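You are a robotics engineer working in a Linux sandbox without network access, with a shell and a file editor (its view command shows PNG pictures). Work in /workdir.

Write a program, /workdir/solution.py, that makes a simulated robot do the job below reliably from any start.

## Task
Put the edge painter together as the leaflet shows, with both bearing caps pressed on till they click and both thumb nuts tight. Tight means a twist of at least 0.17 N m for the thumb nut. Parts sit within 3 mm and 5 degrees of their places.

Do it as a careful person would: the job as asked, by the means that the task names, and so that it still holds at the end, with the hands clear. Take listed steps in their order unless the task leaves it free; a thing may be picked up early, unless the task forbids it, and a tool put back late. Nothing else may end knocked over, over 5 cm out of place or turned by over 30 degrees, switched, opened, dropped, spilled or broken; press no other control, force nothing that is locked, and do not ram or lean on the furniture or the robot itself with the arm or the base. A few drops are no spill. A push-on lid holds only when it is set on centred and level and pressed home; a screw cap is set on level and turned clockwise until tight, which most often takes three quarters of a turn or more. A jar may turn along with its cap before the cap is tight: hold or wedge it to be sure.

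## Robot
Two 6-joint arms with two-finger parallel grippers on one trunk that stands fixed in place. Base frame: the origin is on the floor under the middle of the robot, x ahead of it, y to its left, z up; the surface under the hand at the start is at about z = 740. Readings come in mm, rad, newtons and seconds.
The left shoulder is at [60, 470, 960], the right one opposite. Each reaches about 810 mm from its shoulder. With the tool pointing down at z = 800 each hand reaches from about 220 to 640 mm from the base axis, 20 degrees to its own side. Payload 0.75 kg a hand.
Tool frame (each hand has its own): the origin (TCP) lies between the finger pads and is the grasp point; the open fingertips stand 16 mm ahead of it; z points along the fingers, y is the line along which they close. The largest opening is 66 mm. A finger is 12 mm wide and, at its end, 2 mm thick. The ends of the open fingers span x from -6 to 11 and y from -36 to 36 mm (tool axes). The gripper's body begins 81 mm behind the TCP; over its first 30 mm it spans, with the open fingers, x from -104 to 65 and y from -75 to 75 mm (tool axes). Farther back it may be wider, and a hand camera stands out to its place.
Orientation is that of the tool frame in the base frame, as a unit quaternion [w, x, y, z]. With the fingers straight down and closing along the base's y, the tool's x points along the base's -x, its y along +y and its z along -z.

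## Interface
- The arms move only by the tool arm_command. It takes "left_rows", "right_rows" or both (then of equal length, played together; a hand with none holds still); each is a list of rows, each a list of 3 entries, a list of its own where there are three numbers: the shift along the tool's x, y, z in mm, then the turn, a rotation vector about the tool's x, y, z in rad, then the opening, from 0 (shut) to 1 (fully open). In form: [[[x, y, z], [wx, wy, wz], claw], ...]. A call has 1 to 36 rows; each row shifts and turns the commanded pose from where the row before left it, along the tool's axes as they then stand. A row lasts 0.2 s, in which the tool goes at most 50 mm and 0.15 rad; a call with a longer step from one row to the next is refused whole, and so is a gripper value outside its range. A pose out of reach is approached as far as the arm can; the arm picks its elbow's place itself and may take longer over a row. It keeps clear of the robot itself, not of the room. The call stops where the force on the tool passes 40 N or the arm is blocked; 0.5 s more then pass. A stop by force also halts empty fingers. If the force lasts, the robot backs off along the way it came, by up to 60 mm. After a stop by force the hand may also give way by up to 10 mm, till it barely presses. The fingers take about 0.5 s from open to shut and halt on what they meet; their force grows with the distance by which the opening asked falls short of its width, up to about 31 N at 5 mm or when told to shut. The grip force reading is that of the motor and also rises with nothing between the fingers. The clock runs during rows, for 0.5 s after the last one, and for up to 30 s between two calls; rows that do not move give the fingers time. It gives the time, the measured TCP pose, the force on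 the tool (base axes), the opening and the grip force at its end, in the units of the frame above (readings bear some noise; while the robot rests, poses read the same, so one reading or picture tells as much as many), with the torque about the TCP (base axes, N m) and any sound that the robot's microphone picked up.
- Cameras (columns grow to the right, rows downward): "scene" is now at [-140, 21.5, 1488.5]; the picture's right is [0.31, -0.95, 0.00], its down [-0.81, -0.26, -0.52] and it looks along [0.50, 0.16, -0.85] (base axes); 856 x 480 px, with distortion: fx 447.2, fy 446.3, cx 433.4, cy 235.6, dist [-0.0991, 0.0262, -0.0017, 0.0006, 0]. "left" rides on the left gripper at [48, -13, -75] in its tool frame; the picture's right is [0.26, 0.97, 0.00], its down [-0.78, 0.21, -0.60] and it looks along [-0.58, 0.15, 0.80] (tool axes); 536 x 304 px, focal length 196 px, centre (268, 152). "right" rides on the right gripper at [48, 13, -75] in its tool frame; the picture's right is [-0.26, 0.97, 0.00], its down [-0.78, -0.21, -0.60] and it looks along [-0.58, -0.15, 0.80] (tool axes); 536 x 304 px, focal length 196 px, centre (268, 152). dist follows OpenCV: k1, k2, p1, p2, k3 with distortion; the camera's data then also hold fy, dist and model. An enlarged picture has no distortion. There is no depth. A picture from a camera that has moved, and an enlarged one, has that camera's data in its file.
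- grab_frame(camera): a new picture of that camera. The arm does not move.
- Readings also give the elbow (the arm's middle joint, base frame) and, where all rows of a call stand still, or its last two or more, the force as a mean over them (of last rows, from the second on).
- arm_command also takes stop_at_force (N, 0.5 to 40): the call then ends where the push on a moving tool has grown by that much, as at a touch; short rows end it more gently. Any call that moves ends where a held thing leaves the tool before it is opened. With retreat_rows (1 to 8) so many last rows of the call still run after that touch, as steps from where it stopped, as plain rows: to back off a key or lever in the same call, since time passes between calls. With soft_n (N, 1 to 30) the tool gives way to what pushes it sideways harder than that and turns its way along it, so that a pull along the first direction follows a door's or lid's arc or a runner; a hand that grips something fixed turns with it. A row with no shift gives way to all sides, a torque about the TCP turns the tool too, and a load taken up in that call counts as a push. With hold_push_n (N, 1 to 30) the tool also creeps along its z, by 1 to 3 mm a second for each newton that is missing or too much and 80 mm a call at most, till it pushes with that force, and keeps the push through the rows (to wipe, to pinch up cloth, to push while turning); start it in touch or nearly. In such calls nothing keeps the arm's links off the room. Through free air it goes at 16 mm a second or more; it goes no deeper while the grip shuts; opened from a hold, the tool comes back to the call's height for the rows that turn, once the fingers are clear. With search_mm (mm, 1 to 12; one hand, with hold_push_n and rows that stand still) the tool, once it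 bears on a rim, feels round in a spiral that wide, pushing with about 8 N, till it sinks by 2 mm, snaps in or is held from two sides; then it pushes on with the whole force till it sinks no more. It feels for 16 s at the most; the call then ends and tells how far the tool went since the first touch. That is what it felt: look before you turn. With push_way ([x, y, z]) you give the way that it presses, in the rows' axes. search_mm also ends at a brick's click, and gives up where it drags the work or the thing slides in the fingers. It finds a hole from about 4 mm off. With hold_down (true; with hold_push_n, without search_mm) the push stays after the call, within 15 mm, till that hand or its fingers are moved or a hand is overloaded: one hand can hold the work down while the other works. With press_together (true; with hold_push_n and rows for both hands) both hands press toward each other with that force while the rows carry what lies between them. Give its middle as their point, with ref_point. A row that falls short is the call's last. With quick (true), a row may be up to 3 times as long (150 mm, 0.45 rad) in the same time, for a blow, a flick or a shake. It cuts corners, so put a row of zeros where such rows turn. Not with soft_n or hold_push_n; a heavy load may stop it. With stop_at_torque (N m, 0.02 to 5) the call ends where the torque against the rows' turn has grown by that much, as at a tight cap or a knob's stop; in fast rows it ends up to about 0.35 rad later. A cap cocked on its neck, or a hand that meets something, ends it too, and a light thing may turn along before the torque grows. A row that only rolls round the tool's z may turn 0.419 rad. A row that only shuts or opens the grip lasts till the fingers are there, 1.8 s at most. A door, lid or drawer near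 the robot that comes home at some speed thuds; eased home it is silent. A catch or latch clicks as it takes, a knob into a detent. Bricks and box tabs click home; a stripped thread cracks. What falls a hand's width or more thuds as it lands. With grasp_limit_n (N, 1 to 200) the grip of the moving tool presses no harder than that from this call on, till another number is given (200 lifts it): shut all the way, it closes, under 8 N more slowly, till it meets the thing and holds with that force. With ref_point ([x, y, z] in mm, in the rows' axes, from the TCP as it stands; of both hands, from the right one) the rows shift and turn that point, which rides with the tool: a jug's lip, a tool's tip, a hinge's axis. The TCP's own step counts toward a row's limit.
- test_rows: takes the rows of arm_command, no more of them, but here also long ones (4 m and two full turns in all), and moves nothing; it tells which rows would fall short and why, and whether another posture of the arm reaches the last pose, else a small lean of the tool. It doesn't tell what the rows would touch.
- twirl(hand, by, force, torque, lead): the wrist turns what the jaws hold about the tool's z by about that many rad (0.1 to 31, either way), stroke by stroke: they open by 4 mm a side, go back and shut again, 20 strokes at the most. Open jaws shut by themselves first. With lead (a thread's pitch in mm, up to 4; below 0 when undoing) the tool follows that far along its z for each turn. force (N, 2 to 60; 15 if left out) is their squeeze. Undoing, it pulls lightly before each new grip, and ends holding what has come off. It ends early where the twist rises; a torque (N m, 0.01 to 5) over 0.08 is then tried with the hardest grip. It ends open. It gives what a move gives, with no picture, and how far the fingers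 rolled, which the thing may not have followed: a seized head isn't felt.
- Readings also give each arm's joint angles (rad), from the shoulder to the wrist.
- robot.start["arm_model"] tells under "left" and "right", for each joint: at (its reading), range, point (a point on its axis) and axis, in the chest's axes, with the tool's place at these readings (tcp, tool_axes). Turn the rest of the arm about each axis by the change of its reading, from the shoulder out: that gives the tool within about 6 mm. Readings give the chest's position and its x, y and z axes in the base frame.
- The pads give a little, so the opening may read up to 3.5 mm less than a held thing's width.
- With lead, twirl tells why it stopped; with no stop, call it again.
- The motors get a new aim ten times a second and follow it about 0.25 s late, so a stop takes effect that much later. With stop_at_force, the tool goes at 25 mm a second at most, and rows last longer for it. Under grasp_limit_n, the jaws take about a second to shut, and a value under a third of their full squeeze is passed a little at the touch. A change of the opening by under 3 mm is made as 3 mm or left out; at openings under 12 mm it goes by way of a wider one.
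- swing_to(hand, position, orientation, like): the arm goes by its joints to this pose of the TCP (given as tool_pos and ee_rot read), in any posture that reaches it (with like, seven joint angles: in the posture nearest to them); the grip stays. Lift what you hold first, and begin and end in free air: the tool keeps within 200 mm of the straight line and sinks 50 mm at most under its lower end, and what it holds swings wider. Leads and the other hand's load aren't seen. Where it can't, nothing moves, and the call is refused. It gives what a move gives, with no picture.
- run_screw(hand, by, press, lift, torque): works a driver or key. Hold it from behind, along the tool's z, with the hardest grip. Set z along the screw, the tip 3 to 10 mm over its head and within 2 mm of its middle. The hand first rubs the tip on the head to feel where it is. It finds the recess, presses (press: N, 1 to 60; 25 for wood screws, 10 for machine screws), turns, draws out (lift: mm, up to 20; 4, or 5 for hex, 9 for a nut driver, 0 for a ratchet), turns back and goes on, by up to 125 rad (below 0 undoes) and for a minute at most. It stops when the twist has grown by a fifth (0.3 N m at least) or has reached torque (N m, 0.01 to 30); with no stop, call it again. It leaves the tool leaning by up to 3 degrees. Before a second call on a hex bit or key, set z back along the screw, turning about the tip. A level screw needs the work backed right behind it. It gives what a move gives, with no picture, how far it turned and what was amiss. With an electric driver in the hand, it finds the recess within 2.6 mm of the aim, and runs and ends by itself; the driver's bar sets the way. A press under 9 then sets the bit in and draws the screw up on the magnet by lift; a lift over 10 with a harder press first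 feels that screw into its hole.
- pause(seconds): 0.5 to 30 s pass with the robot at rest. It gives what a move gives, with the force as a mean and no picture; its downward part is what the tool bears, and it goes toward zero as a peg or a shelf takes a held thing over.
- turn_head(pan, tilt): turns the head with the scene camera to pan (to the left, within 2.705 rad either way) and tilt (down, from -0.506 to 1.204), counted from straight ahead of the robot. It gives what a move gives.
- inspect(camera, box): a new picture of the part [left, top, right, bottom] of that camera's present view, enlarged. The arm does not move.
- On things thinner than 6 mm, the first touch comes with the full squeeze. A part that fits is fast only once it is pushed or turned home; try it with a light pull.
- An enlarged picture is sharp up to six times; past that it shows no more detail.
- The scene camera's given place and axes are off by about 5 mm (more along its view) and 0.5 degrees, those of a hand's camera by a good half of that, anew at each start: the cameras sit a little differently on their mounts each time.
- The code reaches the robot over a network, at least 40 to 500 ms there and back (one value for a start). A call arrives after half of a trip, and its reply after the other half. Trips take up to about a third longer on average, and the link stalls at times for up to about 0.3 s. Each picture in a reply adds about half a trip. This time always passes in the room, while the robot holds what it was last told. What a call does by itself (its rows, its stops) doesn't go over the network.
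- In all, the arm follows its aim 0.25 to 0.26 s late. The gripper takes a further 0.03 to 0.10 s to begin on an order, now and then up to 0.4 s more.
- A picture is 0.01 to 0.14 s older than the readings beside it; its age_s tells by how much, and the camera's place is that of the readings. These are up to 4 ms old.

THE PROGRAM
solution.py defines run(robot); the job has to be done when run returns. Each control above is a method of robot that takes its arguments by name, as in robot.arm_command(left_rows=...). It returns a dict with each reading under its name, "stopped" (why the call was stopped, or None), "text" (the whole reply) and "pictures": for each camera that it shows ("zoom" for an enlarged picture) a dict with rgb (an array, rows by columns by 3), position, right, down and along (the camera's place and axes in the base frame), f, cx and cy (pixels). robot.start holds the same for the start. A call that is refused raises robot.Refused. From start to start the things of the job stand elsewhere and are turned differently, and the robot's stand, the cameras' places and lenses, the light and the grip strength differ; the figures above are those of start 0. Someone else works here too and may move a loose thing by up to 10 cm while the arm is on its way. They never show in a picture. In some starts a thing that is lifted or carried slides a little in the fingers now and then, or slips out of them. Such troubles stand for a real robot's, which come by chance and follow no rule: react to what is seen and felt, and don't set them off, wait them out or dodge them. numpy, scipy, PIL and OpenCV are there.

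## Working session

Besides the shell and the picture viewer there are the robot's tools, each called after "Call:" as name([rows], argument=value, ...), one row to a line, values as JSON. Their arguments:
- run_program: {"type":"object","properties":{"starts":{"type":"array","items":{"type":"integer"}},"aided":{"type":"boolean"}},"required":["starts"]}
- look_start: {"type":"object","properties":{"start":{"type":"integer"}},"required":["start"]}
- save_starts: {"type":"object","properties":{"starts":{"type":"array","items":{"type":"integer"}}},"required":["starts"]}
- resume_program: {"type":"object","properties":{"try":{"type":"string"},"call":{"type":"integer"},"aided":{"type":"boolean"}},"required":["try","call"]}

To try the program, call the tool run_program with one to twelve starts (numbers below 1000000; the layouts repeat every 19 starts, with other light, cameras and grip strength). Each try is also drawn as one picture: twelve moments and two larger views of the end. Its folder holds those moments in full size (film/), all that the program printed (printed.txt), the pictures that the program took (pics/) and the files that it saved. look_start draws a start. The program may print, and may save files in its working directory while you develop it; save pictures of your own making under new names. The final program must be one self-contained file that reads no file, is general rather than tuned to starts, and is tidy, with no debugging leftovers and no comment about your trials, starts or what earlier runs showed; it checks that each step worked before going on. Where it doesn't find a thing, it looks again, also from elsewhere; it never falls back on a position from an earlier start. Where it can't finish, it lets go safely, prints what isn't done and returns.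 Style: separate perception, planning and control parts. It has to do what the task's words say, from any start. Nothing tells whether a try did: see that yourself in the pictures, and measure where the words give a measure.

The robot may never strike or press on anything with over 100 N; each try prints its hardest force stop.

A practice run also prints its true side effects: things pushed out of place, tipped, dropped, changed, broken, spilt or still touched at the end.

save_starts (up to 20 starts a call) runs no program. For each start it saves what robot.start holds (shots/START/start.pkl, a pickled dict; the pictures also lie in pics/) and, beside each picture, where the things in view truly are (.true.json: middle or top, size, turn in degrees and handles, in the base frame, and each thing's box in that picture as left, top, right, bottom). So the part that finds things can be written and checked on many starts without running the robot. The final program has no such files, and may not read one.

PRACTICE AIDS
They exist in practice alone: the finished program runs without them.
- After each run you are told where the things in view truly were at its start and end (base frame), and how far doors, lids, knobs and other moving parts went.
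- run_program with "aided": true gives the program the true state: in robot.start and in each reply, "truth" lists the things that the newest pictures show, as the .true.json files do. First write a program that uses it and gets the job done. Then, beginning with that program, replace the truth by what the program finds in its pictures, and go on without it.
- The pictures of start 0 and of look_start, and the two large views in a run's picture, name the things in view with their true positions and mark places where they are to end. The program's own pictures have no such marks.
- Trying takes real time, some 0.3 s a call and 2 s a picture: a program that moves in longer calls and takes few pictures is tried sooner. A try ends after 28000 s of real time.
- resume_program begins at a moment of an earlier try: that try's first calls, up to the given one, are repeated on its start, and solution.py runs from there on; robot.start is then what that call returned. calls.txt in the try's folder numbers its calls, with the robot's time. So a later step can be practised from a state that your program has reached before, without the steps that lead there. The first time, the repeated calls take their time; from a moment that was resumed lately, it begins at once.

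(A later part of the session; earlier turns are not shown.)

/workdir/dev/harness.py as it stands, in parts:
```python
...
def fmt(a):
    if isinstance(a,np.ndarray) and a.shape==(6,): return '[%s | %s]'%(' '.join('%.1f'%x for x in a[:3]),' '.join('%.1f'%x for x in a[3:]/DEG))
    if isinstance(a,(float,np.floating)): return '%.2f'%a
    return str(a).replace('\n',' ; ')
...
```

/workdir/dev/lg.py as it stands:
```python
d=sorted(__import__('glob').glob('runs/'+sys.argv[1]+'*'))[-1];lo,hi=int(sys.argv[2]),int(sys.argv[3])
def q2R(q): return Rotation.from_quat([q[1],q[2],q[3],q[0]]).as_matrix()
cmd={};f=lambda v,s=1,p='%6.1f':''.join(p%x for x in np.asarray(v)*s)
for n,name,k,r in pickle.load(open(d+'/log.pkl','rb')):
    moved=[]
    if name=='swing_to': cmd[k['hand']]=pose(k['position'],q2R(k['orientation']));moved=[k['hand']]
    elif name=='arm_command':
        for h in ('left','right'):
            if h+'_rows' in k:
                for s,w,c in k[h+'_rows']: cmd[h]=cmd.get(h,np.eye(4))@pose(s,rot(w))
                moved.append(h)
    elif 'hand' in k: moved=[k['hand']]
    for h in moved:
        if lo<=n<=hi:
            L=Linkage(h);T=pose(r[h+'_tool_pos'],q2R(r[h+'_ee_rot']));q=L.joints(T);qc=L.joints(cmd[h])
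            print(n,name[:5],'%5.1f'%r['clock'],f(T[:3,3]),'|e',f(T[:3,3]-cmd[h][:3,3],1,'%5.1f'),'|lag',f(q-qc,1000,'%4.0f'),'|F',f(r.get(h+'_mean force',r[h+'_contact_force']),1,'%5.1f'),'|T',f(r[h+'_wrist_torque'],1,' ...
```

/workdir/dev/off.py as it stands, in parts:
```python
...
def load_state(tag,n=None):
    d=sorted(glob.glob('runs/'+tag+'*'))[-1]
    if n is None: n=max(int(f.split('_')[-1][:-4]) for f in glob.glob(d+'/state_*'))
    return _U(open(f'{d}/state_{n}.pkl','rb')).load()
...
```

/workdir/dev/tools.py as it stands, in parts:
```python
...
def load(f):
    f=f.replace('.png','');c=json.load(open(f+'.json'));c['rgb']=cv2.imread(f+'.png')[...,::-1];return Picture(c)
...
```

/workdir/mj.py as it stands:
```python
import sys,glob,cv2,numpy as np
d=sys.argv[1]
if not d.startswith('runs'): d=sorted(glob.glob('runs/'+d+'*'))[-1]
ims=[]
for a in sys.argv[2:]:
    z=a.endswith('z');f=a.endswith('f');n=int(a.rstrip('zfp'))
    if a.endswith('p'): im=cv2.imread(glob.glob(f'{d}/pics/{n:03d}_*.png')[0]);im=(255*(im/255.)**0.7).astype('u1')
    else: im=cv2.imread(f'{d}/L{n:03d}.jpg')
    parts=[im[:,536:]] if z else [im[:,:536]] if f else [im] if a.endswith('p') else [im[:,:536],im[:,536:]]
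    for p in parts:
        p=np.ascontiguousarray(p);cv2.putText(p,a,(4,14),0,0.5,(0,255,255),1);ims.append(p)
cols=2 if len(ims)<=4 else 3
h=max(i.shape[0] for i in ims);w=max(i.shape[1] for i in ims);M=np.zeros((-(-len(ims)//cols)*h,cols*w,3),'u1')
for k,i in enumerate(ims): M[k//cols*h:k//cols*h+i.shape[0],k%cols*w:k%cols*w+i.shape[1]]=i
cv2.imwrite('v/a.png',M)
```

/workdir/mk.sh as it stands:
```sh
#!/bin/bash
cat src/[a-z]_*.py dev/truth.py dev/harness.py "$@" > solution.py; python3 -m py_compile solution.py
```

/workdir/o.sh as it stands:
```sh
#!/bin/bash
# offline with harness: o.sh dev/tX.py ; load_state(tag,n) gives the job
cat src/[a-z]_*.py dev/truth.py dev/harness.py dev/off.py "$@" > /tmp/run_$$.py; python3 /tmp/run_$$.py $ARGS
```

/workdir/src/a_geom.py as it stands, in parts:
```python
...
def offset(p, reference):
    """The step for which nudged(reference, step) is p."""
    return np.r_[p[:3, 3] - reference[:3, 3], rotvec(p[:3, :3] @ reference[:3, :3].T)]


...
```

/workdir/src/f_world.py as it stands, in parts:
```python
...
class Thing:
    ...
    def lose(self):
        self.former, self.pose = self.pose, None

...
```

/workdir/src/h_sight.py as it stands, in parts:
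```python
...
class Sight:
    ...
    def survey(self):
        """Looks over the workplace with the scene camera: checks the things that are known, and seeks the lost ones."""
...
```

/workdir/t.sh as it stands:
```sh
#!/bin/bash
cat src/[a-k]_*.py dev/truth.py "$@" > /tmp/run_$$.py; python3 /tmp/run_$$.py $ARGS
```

```bash
cd /workdir && cat dev/off.py; cat > dev/t30.py <<'EOF'
import glob
def scene_after(tag,n):
    d=sorted(glob.glob('runs/'+tag+'*'))[-1];log=pickle.load(open(d+'/log.pkl','rb'))
    files=sorted((f for f in glob.glob(d+'/pics/*.png') if not os.path.basename(f).startswith('000_')),key=lambda f:int(os.path.basename(f).split('_')[0]))
    shots=[(m,k,r) for m,name,k,r in log if name in('grab_frame','inspect')]
    out=[]
    for (m,k,r),f in zip(shots,files):
        if m>n and k['camera']=='scene':
            out.append((dict(list(r['pictures'].values())[0],rgb=cv2.imread(f)[...,::-1]),r.get('truth')))
            if len(out)==2: return out
class Fake:
    def __init__(s,p): s.p=p
    def grab_frame(s,**k): return {'pictures':{'scene':s.p[0][0]}}
    def inspect(s,**k): return {'pictures':{'zoom':s.p[1][0]}}
for tag in sys.argv[1:]:
    d=sorted(glob.glob('runs/'+tag+'*'))[-1]
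    for line in open(d+'/notes.txt'):
        w=line.split()
        if len(w)>2 and w[1]=='STATE' and w[2] not in('insert','screw'):
            n=int(w[0]);job=load_state(tag,n);p=scene_after(tag,n)
            if not p or job.world.frame.pose is None: continue
            job.sight.robot=Fake(p);old=job.world.frame.pose;job.world.frame.lose();NOTES.clear()
            job.sight.survey();new=job.world.frame.pose
            print(tag,n,w[2],'MISS' if new is None else fmt(offset(new,old)),[x.split()[-1] for x in NOTES if 'guess frame' in x])
EOF
ARGS="027_start7 027_start4" ./o.sh dev/t30.py 2>&1 | tail -30; python3 - <<'EOF'
import pickle
last=None
for n,name,k,r in pickle.load(open('/workdir/runs/027_start0/log.pkl','rb')):
    if n<110:
        for t in r.get('truth') or []:
            if 'wiper' in t['name'] and (t['centre'],t['yaw'])!=last: last=(t['centre'],t['yaw']);print(n,last)
EOF
```

```text
import glob
class _L: n=0;truth=None
LOG=_L()
def load_state(tag,n=None):
    d=sorted(glob.glob('runs/'+tag+'*'))[-1]
    if n is None: n=max(int(f.split('_')[-1][:-4]) for f in glob.glob(d+'/state_*'))
    return _U(open(f'{d}/state_{n}.pkl','rb')).load()
def describe(m):
    th=m.thing;t=m.taking(th.pose);g=m.goal@m.grip;q=m.arm.calibration.joints(t);q2=m.arm.calibration.joints(g)
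    return '%s%d %d>%d q%.2f>%.2f%s'%(m.arm.hand[0],m.width,np.degrees(np.arccos(min(1,-t[2,2]))),np.degrees(np.arccos(min(1,-g[2,2]))),q[2],q2[2],('!' if m.seat is not None else '')+(' skew%d'%(m.skew/DEG) if m.skew else ''))
027_start7 76 trough [-0.3 0.2 0.3 | -0.1 -0.0 0.1] ['0.84', '0.84']
027_start7 150 trough [-0.6 -0.3 0.5 | -0.2 -0.0 -0.2] ['0.84', '0.84']
027_start7 178 wiper [-0.1 -0.1 0.5 | -0.2 0.0 0.0] ['0.82', '0.82']
027_start7 214 roller [0.0 -0.0 0.4 | -0.1 0.1 -0.1] ['0.81', '0.81']
027_start7 251 bearing [-0.3 -0.1 0.4 | -0.1 0.2 0.2] ['0.80', '0.80', '0.25', '0.25']
027_start7 342 bearing [-0.3 -0.2 0.4 | -0.1 0.2 -0.0] ['0.78', '0.79']
027_start7 440 deck [0.3 -0.2 0.2 | -0.2 -0.2 -0.1] ['0.79', '0.79', '0.24']
027_start7 475 thumb [-0.3 -0.0 0.3 | -0.1 -0.2 0.2] ['0.79', '0.78', '0.20', '0.20', '0.19', '0.25', '0.16']
027_start7 557 thumb [3.9 -45.0 0.3 | -0.2 0.1 6.4] ['0.72', '0.73', '0.17', '0.18', '0.26', '0.28']
027_start7 561 thumb [3.9 -45.0 0.3 | -0.2 0.1 6.4] ['0.72', '0.73', '0.17', '0.18', '0.26', '0.28']
027_start7 650 thumb [-0.0 0.6 0.1 | 0.3 0.2 0.1] ['0.82', '0.82']
027_start7 704 thumb [-0.2 0.2 0.2 | 0.1 0.1 0.2] ['0.82', '0.82']
027_start7 708 thumb [-0.2 0.2 0.2 | 0.1 0.1 0.2] ['0.82', '0.82']
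027_start7 710 thumb [-0.2 0.2 0.2 | 0.1 0.1 0.2] ['0.82', '0.82']
027_start4 59 trough [0.1 -0.1 0.3 | -0.0 0.0 0.0] ['0.86', '0.86']
027_start4 95 wiper [-0.1 0.3 0.4 | -0.1 0.1 0.1] ['0.83', '0.83']
027_start4 131 roller [-0.2 0.2 0.4 | 0.0 0.1 0.2] ['0.84', '0.77']
027_start4 167 bearing [-0.0 0.0 0.5 | -0.1 0.2 0.0] ['0.83', '0.83']
027_start4 214 bearing [0.1 -0.0 0.4 | -0.3 0.1 0.1] ['0.81', '0.82']
027_start4 309 deck [0.3 0.3 0.3 | 0.3 -0.0 -0.0] ['0.81', '0.73']
027_start4 344 thumb [0.7 -0.0 0.5 | 0.2 -0.0 -0.3] ['0.80', '0.78', '0.38', '0.36', '0.12']
027_start4 523 thumb [0.1 -0.5 0.4 | 0.2 -0.5 -0.1] ['0.82', '0.81']
027_start4 534 thumb [0.5 -0.1 0.2 | 0.2 -0.3 0.0] ['0.81', '0.81']
1 ([287.0, 116.0, 751.0], 105.0)
97 ([305.0, 166.0, 751.0], 110.0)
98 ([308.0, 173.0, 751.0], 111.0)
99 ([309.0, 175.0, 751.0], 111.0)
100 ([315.0, 192.0, 751.0], 112.0)
```

```bash
cd /workdir && ./mk.sh
```

```text
(no output)
```

Call:
run_program(starts=[1,9,11,12,13,14,15,16,17,18], aided=true)

```text
start 1: the program ran to its end; ended at 999 s after 753 calls; force stops 0; side effects: none; picture: runs/030_start1/film.png
truly, at the start (base frame, mm): edge painter frame middle [400.0, 95.0, 772.0], turned 173.0 degrees; paint trough middle [498.0, 245.0, 751.0], turned 34.0 degrees; paint roller middle [402.0, 231.0, 764.0], turned -66.0 degrees; paint wiper middle [227.0, 136.0, 751.0], turned -139.0 degrees; guide deck middle [427.0, -96.0, 748.0], turned 54.0 degrees; bearing cap middle [495.0, 179.0, 745.0], turned -14.0 degrees; bearing cap middle [413.0, 336.0, 745.0], turned -74.0 degrees; thumb nut middle [296.0, 241.0, 747.0], turned -138.0 degrees; thumb nut middle [246.0, -114.0, 747.0], turned 77.0 degrees; roller cradle middle [402.0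, 231.0, 754.0], turned -66.0 degrees; oval turn lock middle [395.0, 445.0, 749.0], turned -90.0 degrees; name card frame middle [480.0, 450.0, 744.0], turned -90.0 degrees; case lid middle [390.0, -300.0, 767.0], turned 0.0 degrees; knurled handle nut middle [320.0, 460.0, 748.0], turned -90.0 degrees; edge painter leaflet middle [666.0, 52.0, 873.0], turned -89.0 degrees; knurled handle nut middle [265.0, 460.0, 748.0], turned -90.0 degrees
truly, at the end (base frame, mm): edge painter frame middle [428.0, 64.0, 772.0], turned -166.0 degrees; paint trough middle [428.0, 64.0, 763.0], turned -165.0 degrees; paint roller middle [428.0, 64.0, 779.0], turned 14.0 degrees; paint wiper middle [403.0, 57.0, 775.0], turned -165.0 degrees; guide deck middle [428.0, 63.0, 798.0], turned -166.0 degrees; bearing cap middle [423.0, 87.0, 793.0], turned -166.0 degrees; bearing cap middle [434.0, 41.0, 792.0], turned -166.0 degrees; thumb nut middle [375.0, 22.0, 800.0], turned -1.0 degrees; thumb nut middle [482.0, 106.0, 800.0], turned -74.0 degrees; long divider middle [336.0, -540.0, 762.0], turned -90.0 degrees; short divider middle [304.0, -540.0, 762.0], turned -90.0 degrees; knurled handle nut middle [320.0, 460.0, 748.0], turned -90.0 degrees; short divider middle [272.0, -540.0, 762.0], turned -90.0 degrees; oval turn lock middle [395.0, 445.0, 749.0], turned -90.0 degrees; rivet cap middle [320.0, 521.0, 745.0], turned -90.0 degrees; short divider middle [240.0, -540.0, 762.0], turned -90.0 degrees
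Trying again: the wiper is not where it was
Trying again: the frame is not where it was
The edge painter is put together.
calls 753 clock 999 real 704

start 9: the program ran to its end; ended at 495 s after 365 calls; force stops 2, the hardest at 40 N; side effects: edge cap1 on the floor; picture: runs/030_start9/film.png
truly, at the start (base frame, mm): edge painter frame middle [530.0, 20.0, 772.0], turned -90.0 degrees; paint trough middle [611.0, 77.0, 751.0], turned -88.0 degrees; paint roller middle [560.0, 167.0, 764.0], turned -61.0 degrees; paint wiper middle [630.0, -89.0, 751.0], turned 17.0 degrees; guide deck middle [490.0, -169.0, 748.0], turned 96.0 degrees; bearing cap middle [343.0, -108.0, 745.0], turned 18.0 degrees; bearing cap middle [335.0, -200.0, 745.0], turned 106.0 degrees; thumb nut middle [354.0, -1.0, 747.0], turned 53.0 degrees; thumb nut middle [427.0, 73.0, 747.0], turned -30.0 degrees; knurled handle nut middle [365.0, 360.0, 748.0], turned -90.0 degrees; knurled handle nut middle [420.0, 360.0, 748.0], turned -90.0 degrees; case lid middle [490.0, -400.0, 767.0], turned 0.0 degrees; roller cradle middle [560.0, 167.0, 754.0], turned -61.0 degrees; oval turn lock middle [495.0, 345.0, 749.0], turned -90.0 degrees; rivet cap middle [365.0, 421.0, 745.0], turned -90.0 degrees; rivet cap middle [420.0, 421.0, 745.0], turned -90.0 degrees
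truly, at the end (base frame, mm): edge painter frame middle [404.0, 94.0, 772.0], turned -65.0 degrees; paint trough middle [403.0, 95.0, 763.0], turned -65.0 degrees; paint roller middle [403.0, 94.0, 779.0], turned 115.0 degrees; paint wiper middle [392.0, 119.0, 775.0], turned -65.0 degrees; guide deck middle [490.0, -169.0, 748.0], turned 96.0 degrees; bearing cap middle [343.0, -108.0, 745.0], turned 18.0 degrees; bearing cap middle [-655.0, -566.0, 5.0], turned 152.0 degrees; thumb nut middle [354.0, -1.0, 747.0], turned 53.0 degrees; thumb nut middle [520.0, 229.0, 747.0], turned -27.0 degrees; rivet cap middle [365.0, 473.0, 745.0], turned -90.0 degrees; rivet cap middle [365.0, 421.0, 745.0], turned -90.0 degrees; rivet cap middle [365.0, 525.0, 745.0], turned -90.0 degrees; rivet cap middle [420.0, 473.0, 745.0], turned -90.0 degrees; rivet cap middle [420.0, 421.0, 745.0], turned -90.0 degrees; rivet cap middle [420.0, 525.0, 745.0], turned -90.0 degrees; knurled handle nut middle [365.0, 360.0, 748.0], turned -90.0 degrees
Trying again: the trough is not where it was
Trying again: stopped in row 9 (right hand): the force on the tool passed its limit at 40 N (the readings are from after the stop); the commanded pose is now the measured one
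Trying again: stopped in row 9 (right hand): the force on the tool passed its limit at 40 N (the readings are from after the stop); the commanded pose is now the measured one
Trying again: the bearing cap slipped out of the fingers
Trying again: there is no way to move the bearing cap
Trying again: there is no way to move the bearing cap
Trying again: there is no way to move the bearing cap
Trying again: there is no way to move the bearing cap
Trying again: there is no way to move the bearing cap
Giving up: there is no way to move the bearing cap
Not done: bearing cap, bearing cap, deck, thumb nut, thumb nut
calls 365 clock 492 real 357

start 11: the program ran to its end; ended at 1121 s after 761 calls; force stops 0; side effects: none; picture: runs/030_start11/film.png
truly, at the start (base frame, mm): edge painter frame middle [549.0, 158.0, 772.0], turned -81.0 degrees; paint trough middle [573.0, 302.0, 751.0], turned 65.0 degrees; paint roller middle [432.0, 162.0, 764.0], turned -96.0 degrees; paint wiper middle [559.0, 25.0, 751.0], turned 176.0 degrees; guide deck middle [401.0, -48.0, 748.0], turned 4.0 degrees; bearing cap middle [415.0, 84.0, 745.0], turned -115.0 degrees; bearing cap middle [334.0, 251.0, 745.0], turned -141.0 degrees; thumb nut middle [493.0, -177.0, 747.0], turned -160.0 degrees; thumb nut middle [333.0, -130.0, 747.0], turned 44.0 degrees; roller cradle middle [432.0, 162.0, 754.0], turned -96.0 degrees; oval turn lock middle [445.0, 395.0, 749.0], turned -90.0 degrees; knurled handle nut middle [370.0, 410.0, 748.0], turned -90.0 degrees; knurled handle nut middle [315.0, 410.0, 748.0], turned -90.0 degrees; name card frame middle [530.0, 400.0, 744.0], turned -90.0 degrees; rivet cap middle [370.0, 471.0, 745.0], turned -90.0 degrees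; strap keeper middle [435.0, 475.0, 744.0], turned -90.0 degrees
truly, at the end (base frame, mm): edge painter frame middle [509.0, 244.0, 772.0], turned -18.0 degrees; paint roller middle [510.0, 244.0, 779.0], turned -18.0 degrees; paint wiper middle [484.0, 251.0, 775.0], turned -18.0 degrees; guide deck middle [509.0, 244.0, 798.0], turned -18.0 degrees; bearing cap middle [502.0, 221.0, 792.0], turned 162.0 degrees; bearing cap middle [516.0, 266.0, 792.0], turned 162.0 degrees; thumb nut middle [577.0, 251.0, 800.0], turned 2.0 degrees; thumb nut middle [442.0, 236.0, 800.0], turned 148.0 degrees; rivet cap middle [315.0, 471.0, 745.0], turned -90.0 degrees; rivet cap middle [370.0, 471.0, 745.0], turned -90.0 degrees; knurled handle nut middle [315.0, 410.0, 748.0], turned -90.0 degrees; rivet cap middle [315.0, 523.0, 745.0], turned -90.0 degrees; knurled handle nut middle [370.0, 410.0, 748.0], turned -90.0 degrees; rivet cap middle [370.0, 523.0, 745.0], turned -90.0 degrees; short divider middle [322.0, -590.0, 762.0], turned -90.0 degrees; short divider middle [354.0, -590.0, 762.0], turned -90.0 degrees
The edge painter is put together.
calls 761 clock 1121 real 739

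start 12: the program ran to its end; ended at 985 s after 658 calls; force stops 0; side effects: none; picture: runs/030_start12/film.png
truly, at the start (base frame, mm): edge painter frame middle [399.0, 100.0, 772.0], turned -96.0 degrees; paint trough middle [512.0, 227.0, 751.0], turned 41.0 degrees; paint roller middle [282.0, 171.0, 764.0], turned -95.0 degrees; paint wiper middle [535.0, 336.0, 751.0], turned 10.0 degrees; guide deck middle [450.0, -185.0, 748.0], turned 158.0 degrees; bearing cap middle [485.0, 7.0, 745.0], turned 76.0 degrees; bearing cap middle [379.0, -13.0, 745.0], turned 14.0 degrees; thumb nut middle [295.0, -127.0, 747.0], turned 117.0 degrees; thumb nut middle [523.0, 73.0, 747.0], turned -128.0 degrees; roller cradle middle [282.0, 170.0, 754.0], turned -95.0 degrees; oval turn lock middle [395.0, 395.0, 749.0], turned -90.0 degrees; knurled handle nut middle [320.0, 410.0, 748.0], turned -90.0 degrees; name card frame middle [480.0, 400.0, 744.0], turned -90.0 degrees; knurled handle nut middle [265.0, 410.0, 748.0], turned -90.0 degrees; edge painter leaflet middle [684.0, 125.0, 873.0], turned -89.0 degrees; strap keeper middle [385.0, 475.0, 744.0], turned -90.0 degrees
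truly, at the end (base frame, mm): edge painter frame middle [391.0, 115.0, 772.0], turned -91.0 degrees; paint trough middle [391.0, 114.0, 763.0], turned 89.0 degrees; paint roller middle [391.0, 114.0, 779.0], turned -91.0 degrees; guide deck middle [391.0, 115.0, 798.0], turned -91.0 degrees; bearing cap middle [367.0, 115.0, 792.0], turned 89.0 degrees; thumb nut middle [364.0, 177.0, 800.0], turned -151.0 degrees; thumb nut middle [418.0, 52.0, 800.0], turned -111.0 degrees; rivet cap middle [320.0, 471.0, 745.0], turned -90.0 degrees; knurled handle nut middle [320.0, 410.0, 748.0], turned -90.0 degrees; rivet cap middle [320.0, 523.0, 745.0], turned -90.0 degrees; strap keeper middle [385.0, 475.0, 744.0], turned -90.0 degrees; rivet cap middle [265.0, 471.0, 745.0], turned -90.0 degrees; knurled handle nut middle [265.0, 410.0, 748.0], turned -90.0 degrees; rivet cap middle [265.0, 523.0, 745.0], turned -90.0 degrees; long divider middle [336.0, -590.0, 762.0], turned -90.0 degrees; short divider middle [304.0, -590.0, 762.0], turned -90.0 degrees
The edge painter is put together.
calls 658 clock 985 real 663

start 13: the program ran to its end; ended at 1176 s after 772 calls; force stops 0; side effects: none; picture: runs/030_start13/film.png
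truly, at the start (base frame, mm): edge painter frame middle [518.0, 57.0, 772.0], turned -174.0 degrees; paint trough middle [354.0, -5.0, 751.0], turned -143.0 degrees; paint roller middle [458.0, 185.0, 764.0], turned -111.0 degrees; paint wiper middle [459.0, 322.0, 751.0], turned -102.0 degrees; guide deck middle [550.0, -88.0, 748.0], turned -15.0 degrees; bearing cap middle [525.0, -213.0, 745.0], turned -82.0 degrees; bearing cap middle [360.0, 149.0, 745.0], turned -124.0 degrees; thumb nut middle [420.0, -64.0, 747.0], turned -161.0 degrees; thumb nut middle [382.0, -148.0, 747.0], turned 126.0 degrees; roller cradle middle [458.0, 184.0, 754.0], turned -111.0 degrees; knurled handle nut middle [370.0, 410.0, 748.0], turned -90.0 degrees; oval turn lock middle [445.0, 395.0, 749.0], turned -90.0 degrees; knurled handle nut middle [315.0, 410.0, 748.0], turned -90.0 degrees; case lid middle [440.0, -350.0, 767.0], turned 0.0 degrees; name card frame middle [530.0, 400.0, 744.0], turned -90.0 degrees; rivet cap middle [370.0, 471.0, 745.0], turned -90.0 degrees
truly, at the end (base frame, mm): edge painter frame middle [359.0, 43.0, 772.0], turned 178.0 degrees; paint trough middle [359.0, 43.0, 763.0], turned 177.0 degrees; paint roller middle [359.0, 44.0, 779.0], turned 179.0 degrees; paint wiper middle [333.0, 45.0, 775.0], turned 177.0 degrees; guide deck middle [359.0, 43.0, 798.0], turned -2.0 degrees; bearing cap middle [360.0, 67.0, 792.0], turned 178.0 degrees; bearing cap middle [358.0, 20.0, 792.0], turned -2.0 degrees; thumb nut middle [296.0, 17.0, 800.0], turned 153.0 degrees; thumb nut middle [422.0, 70.0, 800.0], turned 66.0 degrees; rivet cap middle [315.0, 471.0, 745.0], turned -90.0 degrees; knurled handle nut middle [315.0, 410.0, 748.0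], turned -90.0 degrees; short divider middle [322.0, -590.0, 762.0], turned -90.0 degrees; short divider middle [354.0, -590.0, 762.0], turned -90.0 degrees; rivet cap middle [370.0, 471.0, 745.0], turned -90.0 degrees; short divider middle [290.0, -590.0, 762.0], turned -90.0 degrees; knurled handle nut middle [370.0, 410.0, 748.0], turned -90.0 degrees
The edge painter is put together.
calls 772 clock 1176 real 769

start 14: the program ran to its end; ended at 1189 s after 760 calls; force stops 0; side effects: none; picture: runs/030_start14/film.png
truly, at the start (base frame, mm): edge painter frame middle [480.0, 20.0, 772.0], turned -90.0 degrees; paint trough middle [558.0, 152.0, 751.0], turned -86.0 degrees; paint roller middle [446.0, 174.0, 764.0], turned -87.0 degrees; paint wiper middle [555.0, 52.0, 751.0], turned 161.0 degrees; guide deck middle [481.0, -226.0, 748.0], turned -100.0 degrees; bearing cap middle [332.0, 37.0, 745.0], turned -55.0 degrees; bearing cap middle [347.0, -150.0, 745.0], turned -35.0 degrees; thumb nut middle [376.0, 35.0, 747.0], turned 68.0 degrees; thumb nut middle [369.0, -62.0, 747.0], turned -178.0 degrees; roller cradle middle [446.0, 174.0, 754.0], turned -87.0 degrees; knurled handle nut middle [315.0, 360.0, 748.0], turned -90.0 degrees; knurled handle nut middle [370.0, 360.0, 748.0], turned -90.0 degrees; oval turn lock middle [445.0, 345.0, 749.0], turned -90.0 degrees; rivet cap middle [315.0, 421.0, 745.0], turned -90.0 degrees; rivet cap middle [370.0, 421.0, 745.0], turned -90.0 degrees; name card frame middle [530.0, 350.0, 744.0], turned -90.0 degrees
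truly, at the end (base frame, mm): edge painter frame middle [362.0, 9.0, 772.0], turned -82.0 degrees; paint trough middle [362.0, 9.0, 763.0], turned -81.0 degrees; paint roller middle [361.0, 9.0, 779.0], turned 98.0 degrees; paint wiper middle [366.0, -17.0, 775.0], turned 99.0 degrees; guide deck middle [362.0, 8.0, 798.0], turned 98.0 degrees; bearing cap middle [338.0, 5.0, 792.0], turned 98.0 degrees; bearing cap middle [385.0, 12.0, 792.0], turned 98.0 degrees; thumb nut middle [326.0, 66.0, 800.0], turned 106.0 degrees; thumb nut middle [398.0, -49.0, 800.0], turned -105.0 degrees; rivet cap middle [315.0, 473.0, 745.0], turned -90.0 degrees; rivet cap middle [370.0, 473.0, 745.0], turned -90.0 degrees; rivet cap middle [315.0, 421.0, 745.0], turned -90.0 degrees; rivet cap middle [315.0, 525.0, 745.0], turned -90.0 degrees; rivet cap middle [370.0, 421.0, 745.0], turned -90.0 degrees; rivet cap middle [370.0, 525.0, 745.0], turned -90.0 degrees; case lid middle [440.0, -400.0, 767.0], turned 0.0 degrees
Trying again: the thumb nut is not where it was
Trying again: it is not to be seen how the bearing cap is held
The edge painter is put together.
calls 760 clock 1189 real 784

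start 15: the program ran to its end; ended at 1204 s after 771 calls; force stops 0; side effects: none; picture: runs/030_start15/film.png
truly, at the start (base frame, mm): edge painter frame middle [469.0, 10.0, 772.0], turned 102.0 degrees; paint trough middle [613.0, 170.0, 751.0], turned -100.0 degrees; paint roller middle [404.0, 163.0, 764.0], turned -102.0 degrees; paint wiper middle [328.0, 80.0, 751.0], turned 110.0 degrees; guide deck middle [479.0, -154.0, 748.0], turned 6.0 degrees; bearing cap middle [610.0, 34.0, 745.0], turned 68.0 degrees; bearing cap middle [481.0, 230.0, 745.0], turned -42.0 degrees; thumb nut middle [366.0, -127.0, 747.0], turned -1.0 degrees; thumb nut middle [490.0, -251.0, 747.0], turned 25.0 degrees; roller cradle middle [404.0, 162.0, 754.0], turned -102.0 degrees; knurled handle nut middle [365.0, 360.0, 748.0], turned -90.0 degrees; knurled handle nut middle [420.0, 360.0, 748.0], turned -90.0 degrees; oval turn lock middle [495.0, 345.0, 749.0], turned -90.0 degrees; rivet cap middle [365.0, 421.0, 745.0], turned -90.0 degrees; rivet cap middle [420.0, 421.0, 745.0], turned -90.0 degrees; strap keeper middle [485.0, 425.0, 744.0], turned -90.0 degrees
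truly, at the end (base frame, mm): edge painter frame middle [371.0, 26.0, 772.0], turned 89.0 degrees; paint trough middle [372.0, 26.0, 763.0], turned -91.0 degrees; paint roller middle [371.0, 26.0, 779.0], turned -91.0 degrees; paint wiper middle [373.0, 53.0, 775.0], turned 89.0 degrees; guide deck middle [371.0, 26.0, 798.0], turned 89.0 degrees; bearing cap middle [395.0, 25.0, 792.0], turned 89.0 degrees; bearing cap middle [348.0, 26.0, 792.0], turned 89.0 degrees; thumb nut middle [398.0, -37.0, 800.0], turned 100.0 degrees; thumb nut middle [345.0, 88.0, 800.0], turned 122.0 degrees; rivet cap middle [365.0, 473.0, 745.0], turned -90.0 degrees; rivet cap middle [365.0, 525.0, 745.0], turned -90.0 degrees; rivet cap middle [365.0, 421.0, 745.0], turned -90.0 degrees; rivet cap middle [420.0, 473.0, 745.0], turned -90.0 degrees; rivet cap middle [420.0, 525.0, 745.0], turned -90.0 degrees; rivet cap middle [420.0, 421.0, 745.0], turned -90.0 degrees; knurled handle nut middle [365.0, 360.0, 748.0], turned -90.0 degrees
Trying again: the bearing cap is not where it was
Trying again: the frame is not where it was
The edge painter is put together.
calls 771 clock 1204 real 765

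start 16: the program ran to its end; ended at 975 s after 731 calls; force stops 0; side effects: none; picture: runs/030_start16/film.png
truly, at the start (base frame, mm): edge painter frame middle [423.0, 136.0, 772.0], turned -87.0 degrees; paint trough middle [316.0, 179.0, 751.0], turned -20.0 degrees; paint roller middle [282.0, 273.0, 764.0], turned -65.0 degrees; paint wiper middle [474.0, 360.0, 751.0], turned 124.0 degrees; guide deck middle [518.0, -78.0, 748.0], turned -85.0 degrees; bearing cap middle [343.0, -10.0, 745.0], turned 152.0 degrees; bearing cap middle [400.0, -172.0, 745.0], turned -21.0 degrees; thumb nut middle [526.0, 88.0, 747.0], turned -46.0 degrees; thumb nut middle [372.0, -81.0, 747.0], turned -78.0 degrees; roller cradle middle [282.0, 273.0, 754.0], turned -65.0 degrees; oval turn lock middle [395.0, 445.0, 749.0], turned -90.0 degrees; case lid middle [390.0, -300.0, 767.0], turned 0.0 degrees; edge painter leaflet middle [714.0, 128.0, 873.0], turned -100.0 degrees; name card frame middle [480.0, 450.0, 744.0], turned -90.0 degrees; knurled handle nut middle [320.0, 460.0, 748.0], turned -90.0 degrees; knurled handle nut middle [265.0, 460.0, 748.0], turned -90.0 degrees
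truly, at the end (base frame, mm): edge painter frame middle [419.0, 136.0, 772.0], turned -91.0 degrees; paint trough middle [419.0, 136.0, 763.0], turned -91.0 degrees; paint roller middle [418.0, 136.0, 779.0], turned 89.0 degrees; paint wiper middle [419.0, 162.0, 775.0], turned 89.0 degrees; guide deck middle [419.0, 136.0, 798.0], turned -91.0 degrees; bearing cap middle [443.0, 136.0, 792.0], turned 89.0 degrees; bearing cap middle [396.0, 137.0, 792.0], turned 89.0 degrees; thumb nut middle [392.0, 199.0, 800.0], turned 75.0 degrees; thumb nut middle [446.0, 74.0, 800.0], turned -17.0 degrees; long divider middle [336.0, -540.0, 762.0], turned -90.0 degrees; short divider middle [304.0, -540.0, 762.0], turned -90.0 degrees; knurled handle nut middle [320.0, 460.0, 748.0], turned -90.0 degrees; short divider middle [272.0, -540.0, 762.0], turned -90.0 degrees; knurled handle nut middle [265.0, 460.0, 748.0], turned -90.0 degrees; short divider middle [240.0, -540.0, 762.0], turned -90.0 degrees; rivet cap middle [320.0, 521.0, 745.0], turned -90.0 degrees
The edge painter is put together.
calls 731 clock 975 real 673

start 17: the program ran to its end; ended at 1036 s after 706 calls; force stops 0; side effects: none; picture: runs/030_start17/film.png
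truly, at the start (base frame, mm): edge painter frame middle [503.0, 55.0, 772.0], turned -79.0 degrees; paint trough middle [515.0, 365.0, 751.0], turned 2.0 degrees; paint roller middle [559.0, 236.0, 764.0], turned -123.0 degrees; paint wiper middle [450.0, 178.0, 751.0], turned 149.0 degrees; guide deck middle [573.0, -121.0, 748.0], turned 3.0 degrees; bearing cap middle [333.0, 245.0, 745.0], turned 66.0 degrees; bearing cap middle [344.0, -97.0, 745.0], turned -39.0 degrees; thumb nut middle [400.0, 160.0, 747.0], turned 32.0 degrees; thumb nut middle [464.0, -98.0, 747.0], turned 44.0 degrees; case lid middle [490.0, -300.0, 767.0], turned 0.0 degrees
truly, at the end (base frame, mm): edge painter frame middle [380.0, 36.0, 772.0], turned -90.0 degrees; paint trough middle [380.0, 37.0, 763.0], turned 90.0 degrees; paint roller middle [380.0, 36.0, 779.0], turned -90.0 degrees; paint wiper middle [381.0, 63.0, 775.0], turned -90.0 degrees; guide deck middle [380.0, 37.0, 798.0], turned 90.0 degrees; bearing cap middle [357.0, 36.0, 792.0], turned -90.0 degrees; bearing cap middle [404.0, 36.0, 792.0], turned 90.0 degrees; thumb nut middle [352.0, 98.0, 800.0], turned 50.0 degrees; thumb nut middle [408.0, -26.0, 800.0], turned 120.0 degrees; short divider middle [340.0, -540.0, 762.0], turned -90.0 degrees; short divider middle [372.0, -540.0, 762.0], turned -90.0 degrees; knurled handle nut middle [365.0, 460.0, 748.0], turned -90.0 degrees; short divider middle [404.0, -540.0, 762.0], turned -90.0 degrees; rivet cap middle [365.0, 521.0, 745.0], turned -90.0 degrees; knurled handle nut middle [420.0, 460.0, 748.0], turned -90.0 degrees; long divider middle [436.0, -540.0, 762.0], turned -90.0 degrees
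Trying again: the wiper is not where it was
The edge painter is put together.
calls 706 clock 1036 real 693

start 18: the program ran to its end; ended at 1045 s after 783 calls; force stops 0; side effects: none; picture: runs/030_start18/film.png
truly, at the start (base frame, mm): edge painter frame middle [480.0, 20.0, 772.0], turned -90.0 degrees; paint trough middle [565.0, 61.0, 751.0], turned 104.0 degrees; paint roller middle [371.0, 94.0, 764.0], turned -111.0 degrees; paint wiper middle [278.0, -224.0, 751.0], turned -5.0 degrees; guide deck middle [522.0, -214.0, 748.0], turned 80.0 degrees; bearing cap middle [332.0, 24.0, 745.0], turned -175.0 degrees; bearing cap middle [454.0, 195.0, 745.0], turned -85.0 degrees; thumb nut middle [521.0, 191.0, 747.0], turned -135.0 degrees; thumb nut middle [332.0, -133.0, 747.0], turned 69.0 degrees; roller cradle middle [371.0, 94.0, 754.0], turned -111.0 degrees; knurled handle nut middle [315.0, 360.0, 748.0], turned -90.0 degrees; knurled handle nut middle [370.0, 360.0, 748.0], turned -90.0 degrees; oval turn lock middle [445.0, 345.0, 749.0], turned -90.0 degrees; name card frame middle [530.0, 350.0, 744.0], turned -90.0 degrees; rivet cap middle [315.0, 421.0, 745.0], turned -90.0 degrees; rivet cap middle [370.0, 421.0, 745.0], turned -90.0 degrees
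truly, at the end (base frame, mm): edge painter frame middle [460.0, 180.0, 772.0], turned -76.0 degrees; paint trough middle [460.0, 179.0, 763.0], turned 104.0 degrees; paint roller middle [460.0, 179.0, 779.0], turned -75.0 degrees; paint wiper middle [453.0, 205.0, 775.0], turned 105.0 degrees; guide deck middle [460.0, 180.0, 798.0], turned 105.0 degrees; bearing cap middle [482.0, 186.0, 792.0], turned 104.0 degrees; bearing cap middle [437.0, 174.0, 792.0], turned 104.0 degrees; thumb nut middle [502.0, 127.0, 800.0], turned -96.0 degrees; thumb nut middle [417.0, 233.0, 800.0], turned 105.0 degrees; rivet cap middle [315.0, 473.0, 745.0], turned -90.0 degrees; rivet cap middle [315.0, 421.0, 745.0], turned -90.0 degrees; rivet cap middle [370.0, 473.0, 745.0], turned -90.0 degrees; rivet cap middle [315.0, 525.0, 745.0], turned -90.0 degrees; rivet cap middle [370.0, 421.0, 745.0], turned -90.0 degrees; rivet cap middle [370.0, 525.0, 745.0], turned -90.0 degrees; knurled handle nut middle [315.0, 360.0, 748.0], turned -90.0 degrees
Trying again: the trough is not where it was
The edge painter is put together.
calls 783 clock 1045 real 711
```

```bash
cd /workdir && grep -E "^(2[6-9][0-9]|3[0-5][0-9]) " runs/030_start9/notes.txt | grep -vE " look |measured|guess|lined" | cut -c1-140 | head -40; grep -hE "EXTRA" runs/030*/notes.txt | grep -vE "torque grew|'snap'" | cut -c1-150; grep -E "pressed|TROUBLE|seated bear" runs/030_start1/notes.txt
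```

```text
266 rest bearing cap 0.77 [ 0.  1. -0.]
266 holes [13.74 14.47 13.53 13.65] 0.65 1.07
269 holes [12.85 12.07 17.92 17.76] 0.53 0.72
269 MOVE bearing cap right w30 lean 52>38 skew 0 [ 328. -196.] -> [416. 110.] seat
280 settled [0.7 1.1 0.0 | -0.1 0.1 0.6]
281   shut 29.30 24.00
283 hold bearing cap [-0.8 -0.8 2.7 | 0.2 -0.1 -0.0] 0.84 196
285 STATE insert
288 hold bearing cap [0.1 0.0 -0.0 | 0.0 -0.4 -0.0] 0.84 192
291 hold bearing cap [0.0 0.0 -0.1 | 0.0 -0.2 -0.0] 0.82 192
294 lowered bearing cap [-0.5 -0.4 -3.0 | -0.1 0.4 0.2]
296 lowered bearing cap [-0.1 -0.1 1.7 | -0.1 0.2 0.1]
297 pressed 18 -5.84 
298 pressed 26 -9.36 
299 pressed 34 -9.79 
303 hold bearing cap [-2.2 -0.0 3.4 | 0.3 1.7 0.8] 0.76 196
308 lowered bearing cap [-1.4 -0.9 -6.1 | -0.1 -0.4 -0.3]
310 lowered bearing cap [-2.9 -2.5 -8.5 | -0.8 0.1 -0.1]
311 pressed 18 -12.63 
312 pressed 26 -13.49 
315 STATE bearing cap
320 MOVE bearing cap right w30 lean 52>37 skew 0 [ 327. -196.] -> [415. 109.] seat
320 STATE insert
324 hold bearing cap [-8.6 -1.4 -0.8 | -1.5 -1.5 -0.8] 0.79 144
327 hold bearing cap [2.0 0.5 -3.5 | 0.2 2.7 0.1] 0.76 142
331 lowered bearing cap [-0.9 -2.0 -7.9 | -0.2 -0.1 -0.1]
333 lowered bearing cap [-1.9 -2.4 -7.2 | -0.5 0.0 -0.2]
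334 pressed 18 -9.34 
335 pressed 26 -9.65 
339 STATE bearing cap
341 TROUBLE the bearing cap slipped out of the fingers
343 STATE bearing cap
347 survey misses bearing cap 0.38 197
347 found bearing cap [409.28  82.2  759.99] [ 0.  1. -0.]
350 rest bearing cap 0 None
350 sought bearing cap [0.8 0.1 0.0 | 0.0 0.0 -2.3] 0.78 30
350 holes [83.95 37.94 87.63 85.7 ] 0.42 0.98
353 sought bearing cap [-7.1 0.4 -0.0 | 0.0 -0.0 -6.2] 0.79 112
353 TROUBLE there is no way to move the bearing cap
355 STATE bearing cap
649 EXTRA arm_command None {'heard': 'pop'}
313 EXTRA arm_command stopped in row 9 (right hand): the force on the tool passed its limit at 40 N (the readings are from after the stop); the comman
336 EXTRA arm_command stopped in row 9 (right hand): the force on the tool passed its limit at 40 N (the readings are from after the stop); the comman
340 EXTRA arm_command stopped in row 28 (right hand): the held thing left the tool; the commanded pose is now the measured one {'heard': 'thud, thud'}
98 TROUBLE the wiper is not where it was
253 pressed 18 -0.40 snap
258 seated bearing cap [0.3 0.1 -0.0 | -0.3 -0.0 -0.3] 0.82 276
347 pressed 18 -0.05 snap
352 seated bearing cap [0.0 -0.5 0.5 | -0.7 -0.3 -0.3] 0.84 276
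651 TROUBLE the frame is not where it was
```

```bash
cd /workdir && python3 mj.py 030_start9 288z 291z 303z 324z; ARGS="030_start9 292 314" ./t.sh dev/lg.py | cut -c1-110 | grep -E "^(29[3-9]|30[0-1]|31[1-3])"; python3 - <<'EOF'
import pickle
last=None
for n,name,k,r in pickle.load(open('/workdir/runs/030_start9/log.pkl','rb')):
    if 260<n<350 and name=='grab_frame':
        s=[(t['name'][:3],t['centre'],t['yaw'],t.get('tilt')) for t in r.get('truth') or [] if ('bearing' in t['name'] and t['centre'][2]>760) or 'painter frame' in t['name']]
        if s!=last: last=s;print(n,s)
EOF
```

```text
293 arm_c 381.0  414.8  92.1 816.3 |e  -1.5 -2.9 -9.6 |lag    0  11   6  -1   1   3 |F  -0.5  0.7  0.9 |T  -0.
294 arm_c 382.6  413.7  90.3 806.7 |e  -1.0 -1.3 -1.5 |lag    1  -1   6  -1   1   1 |F  -1.7 -5.9  4.0 |T   0.
295 arm_c 383.3  413.7  90.3 806.8 |e  -1.5 -2.8 -9.4 |lag    1  11   6  -2   0   3 |F  -0.1 -1.2  2.2 |T  -0.
296 arm_c 384.7  414.1  90.6 806.5 |e   0.2  0.1  3.2 |lag    1  -6   3  -5   1   6 |F  -0.7 -0.7  6.6 |T  -0.
297 arm_c 387.3  411.3  90.0 797.5 |e   3.0 11.0 25.1 |lag    5 -30 -10 -21 -13   7 |F   1.9  4.8 14.0 |T   0.
298 arm_c 389.8  410.6  90.0 793.9 |e   9.6 20.7 54.1 |lag    2 -70 -18 -23 -18  10 |F   0.4  3.9 25.5 |T   0.
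299 arm_c 392.2  410.9  90.1 793.3 |e  15.7 30.9 80.3 |lag    2-105 -29 -34 -16  12 |F  -0.2  3.0 35.3 |T   0.
300 arm_c 393.6  410.4  89.8 794.8 |e  -5.5 -8.0-34.2 |lag    1  41  19   2  -9   8 |F   1.6  0.8 -3.1 |T   0.
301 arm_c 395.0  414.0  90.5 813.3 |e  -5.9 -8.5-42.7 |lag    1  52  25  -2 -13   6 |F   0.0  0.3 -1.9 |T   0.
311 arm_c 405.5  410.0  89.9 795.2 |e   4.7 12.4 26.9 |lag    3 -31 -13 -17 -19   8 |F   5.3  9.4 11.9 |T   0.
312 arm_c 408.1  410.2  90.5 794.3 |e  10.5 20.7 55.5 |lag    2 -74 -14 -27 -23  10 |F   0.8  1.6 26.6 |T   0.
313 arm_c 410.6  410.6  90.8 794.2 |e  15.6 30.3 79.8 |lag    3-105 -27 -35 -18  14 |F  -0.1  1.0 37.8 |T   0.
261 [('edg', [404.0, 94.0, 772.0], -65.0, 0)]
287 [('edg', [404.0, 94.0, 772.0], -65.0, 0), ('bea', [423.0, 102.0, 826.0], 115.0, 1)]
290 [('edg', [404.0, 94.0, 772.0], -65.0, 0), ('bea', [425.0, 103.0, 807.0], 115.0, 1)]
302 [('edg', [404.0, 94.0, 772.0], -65.0, 0), ('bea', [425.0, 103.0, 812.0], 114.0, 43)]
319 [('edg', [404.0, 94.0, 772.0], -65.0, 0), ('bea', [322.0, -474.0, 1040.0], -91.0, 2)]
323 [('edg', [404.0, 94.0, 772.0], -65.0, 0), ('bea', [426.0, 103.0, 838.0], 115.0, 38)]
326 [('edg', [404.0, 94.0, 772.0], -65.0, 0), ('bea', [432.0, 106.0, 825.0], 115.0, 40)]
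346 [('edg', [404.0, 94.0, 772.0], -65.0, 0)]
```

View /workdir/v/a.png

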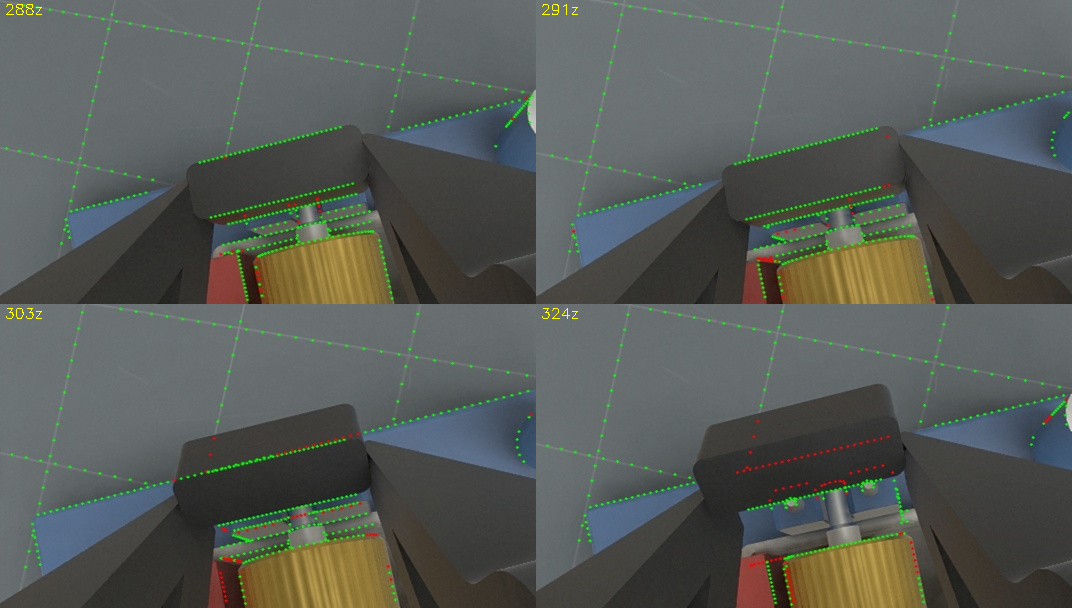

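```bash
cd /workdir && python3 - <<'EOF'
import glob,re
rows=[]
for f in sorted(glob.glob('runs/030*/notes.txt')+glob.glob('runs/027*/notes.txt')):
    L=open(f).read().split('\n');m=None
    for l in L:
        if ' MOVE ' in l: m=l;first=True
        elif m and ' hold ' in l and first:
            first=False;v=[float(x) for x in re.search(r'\[(.*)\|',l).group(1).split()]
            w=re.search(r'MOVE (.*) (left|right) w(\d+) lean (\d+)>(\d+)',m);rows.append((w.group(1),int(w.group(4)),*v))
import numpy as np
for k in sorted({r[0] for r in rows}):
    a=np.array([r[1:] for r in rows if r[0]==k])
    for lo,hi in((0,12),(12,30),(30,60)):
        b=a[(a[:,0]>=lo)&(a[:,0]<hi)]
        if len(b): print(k,lo,len(b),b[:,1:].mean(0).round(1),b[:,1:].std(0).round(1))
EOF
grep -h "lowered bearing" runs/030*/notes.txt runs/027*/notes.txt | awk '{printf "%s ", $7}'; echo; grep -E "^(6[2-5][0-9]) " runs/030_start1/notes.txt | grep -vE " look |measured|guess|shut|yaw" | cut -c1-120;  ARGS="030_start1 640 650" ./t.sh dev/lg.py | cut -c1-150
```

```text
bearing cap 0 44 [-0.  0.  0.] [0.5 0.1 0.1]
bearing cap 12 11 [-0.2  0.   0.2] [0.8 0.3 0.1]
bearing cap 30 42 [-0.5 -0.1  0.7] [1.5 0.4 1.1]
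deck 0 14 [-0.1 -0.1 -0. ] [0.6 0.1 0.1]
deck 12 6 [ 0.3 -0.2  0.1] [0.4 0.3 0.2]
deck 30 1 [ 0.  -0.3  0.1] [0. 0. 0.]
roller 0 18 [ 0.2 -0.  -0. ] [0.4 0.1 0.1]
thumb nut 0 34 [-0.1 -0.   0. ] [0.6 0.2 0.1]
thumb nut 12 12 [-0.1  0.1  0.1] [0.6 0.2 0.2]
trough 0 16 [-0.2  0.1  0.3] [0.4 0.1 0.8]
trough 12 5 [-0.   0.1  0.1] [0.1 0.2 0.2]
trough 30 2 [-1.9  0.4  2.4] [3.  0.2 2. ]
wiper 0 17 [-0.1  0.1  0.1] [0.5 0.2 0.1]
wiper 12 3 [-0.2  0.2  0.3] [0.7 0.1 0.4]
wiper 30 2 [-0.4 -0.   0.1] [0.3 0.2 0.4]
-3.7 -0.4 -5.0 -0.6 -3.0 -0.1 -4.1 -0.6 -4.3 -0.4 -4.5 -0.7 -6.1 -2.5 -1.5 -0.1 -3.8 0.3 -2.8 -1.0 -7.7 -2.9 -3.1 -0.2 -4.0 -0.5 -3.1 -0.8 -3.6 -0.4 -5.8 -1.4 -3.9 -0.9 -3.5 -0.1 -3.0 1.7 -6.1 -8.5 -7.9 -7.2 -4.2 -0.4 -3.6 -0.7 -3.3 -0.1 -2.3 -0.3 -2.6 -0.3 -4.4 -0.0 -2.2 -0.7 -1.8 -0.2 -4.4 -0.4 -1.9 -1.9 -3.1 -0.1 -3.1 -0.5 -4.6 -0.2 -3.1 -1.2 -3.3 0.2 -1.7 -0.4 
622 seated thumb nut [-0.8 -0.3 -0.3 | -0.6 -1.0 1.1] 0.77 302
622 lined up 0 0.39 2.56
624 lined up 0 0.62 3.36
626 settled [2.2 -1.1 2.4 | -0.3 -0.3 0.1]
630 lined up 2 0.36 5.71
632 settled [-1.1 0.7 -0.7 | -0.0 -0.1 0.2]
633 at nut [-1.1 0.6 -0.4 | -0.1 -0.1 0.2] 6.01
636 stroke False -2.63 0.04 20.40
640 seated thumb nut [-0.8 -0.5 -0.2 | -1.0 -0.7 -0.6] 0.76 316
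643 lined up 3 1.06 -0.95
644 at nut [0.9 0.4 -0.8 | 0.1 -0.4 0.0] 4.99
647 stroke False -2.65 0.02 20.70
649 EXTRA arm_command None {'heard': 'pop'}
651 sought frame [-0.6 0.2 -0.0 | -0.0 0.0 0.2] 0.30 764
651 TROUBLE the frame is not where it was
654 STATE thumb nut
658 found frame [420.63  67.81 739.99] [ 0. -0.  1.]
640 arm_c 832.0  315.8 155.7 794.0 |e  -7.2  7.7-20.0 |lag   -0  43  10  -1  -2  -5 |F  -0.3  0.3 -2.4 |T  -0.04 -0.06  0.04 |g 20.9 
641 arm_c 835.0  497.2 120.6 842.2 |e  -4.6  1.2-10.1 |lag    3  12  11   2  -1   1 |F  -3.3  2.3 -0.7 |T   0.04  0.14  0.02 |g 20.9 
644 arm_c 837.0  502.9 118.0 830.7 |e  -1.1 -0.9 -7.5 |lag    2  19 -11   1   6   3 |F   1.2 -1.1  0.5 |T   0.04  0.10  0.00 |g 20.9 
647 arm_c 838.4  501.0 119.6 830.0 |e  -3.2  2.0-15.6 |lag   -0  26   3   2  -1  -4 |F  -3.7  2.0 -0.3 |T  -0.06 -0.06  0.02 |g 20.9 
648 arm_c 839.2  501.4 119.9 829.9 |e  -1.9  2.3 -9.8 |lag   -0  15   3  -3   0  -4 |F  -1.7  1.2 -1.0 |T  -0.01 -0.05  0.05 |g 20.9 
649 arm_c 840.6  500.2 120.7 822.1 |e  -0.7  1.4 -4.1 |lag   -0   6   3  -3  -2  -2 |F  -0.6  0.9  1.2 |T  -0.01 -0.01 -0.01 |g 20.9 
650 arm_c 841.5  500.3 120.8 821.8 |e  -2.4  2.2-10.0 |lag   -0  17   1  -2   3  -2 |F   0.2  1.4  0.2 |T   0.01  0.03  0.02 |g 20.9 
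```

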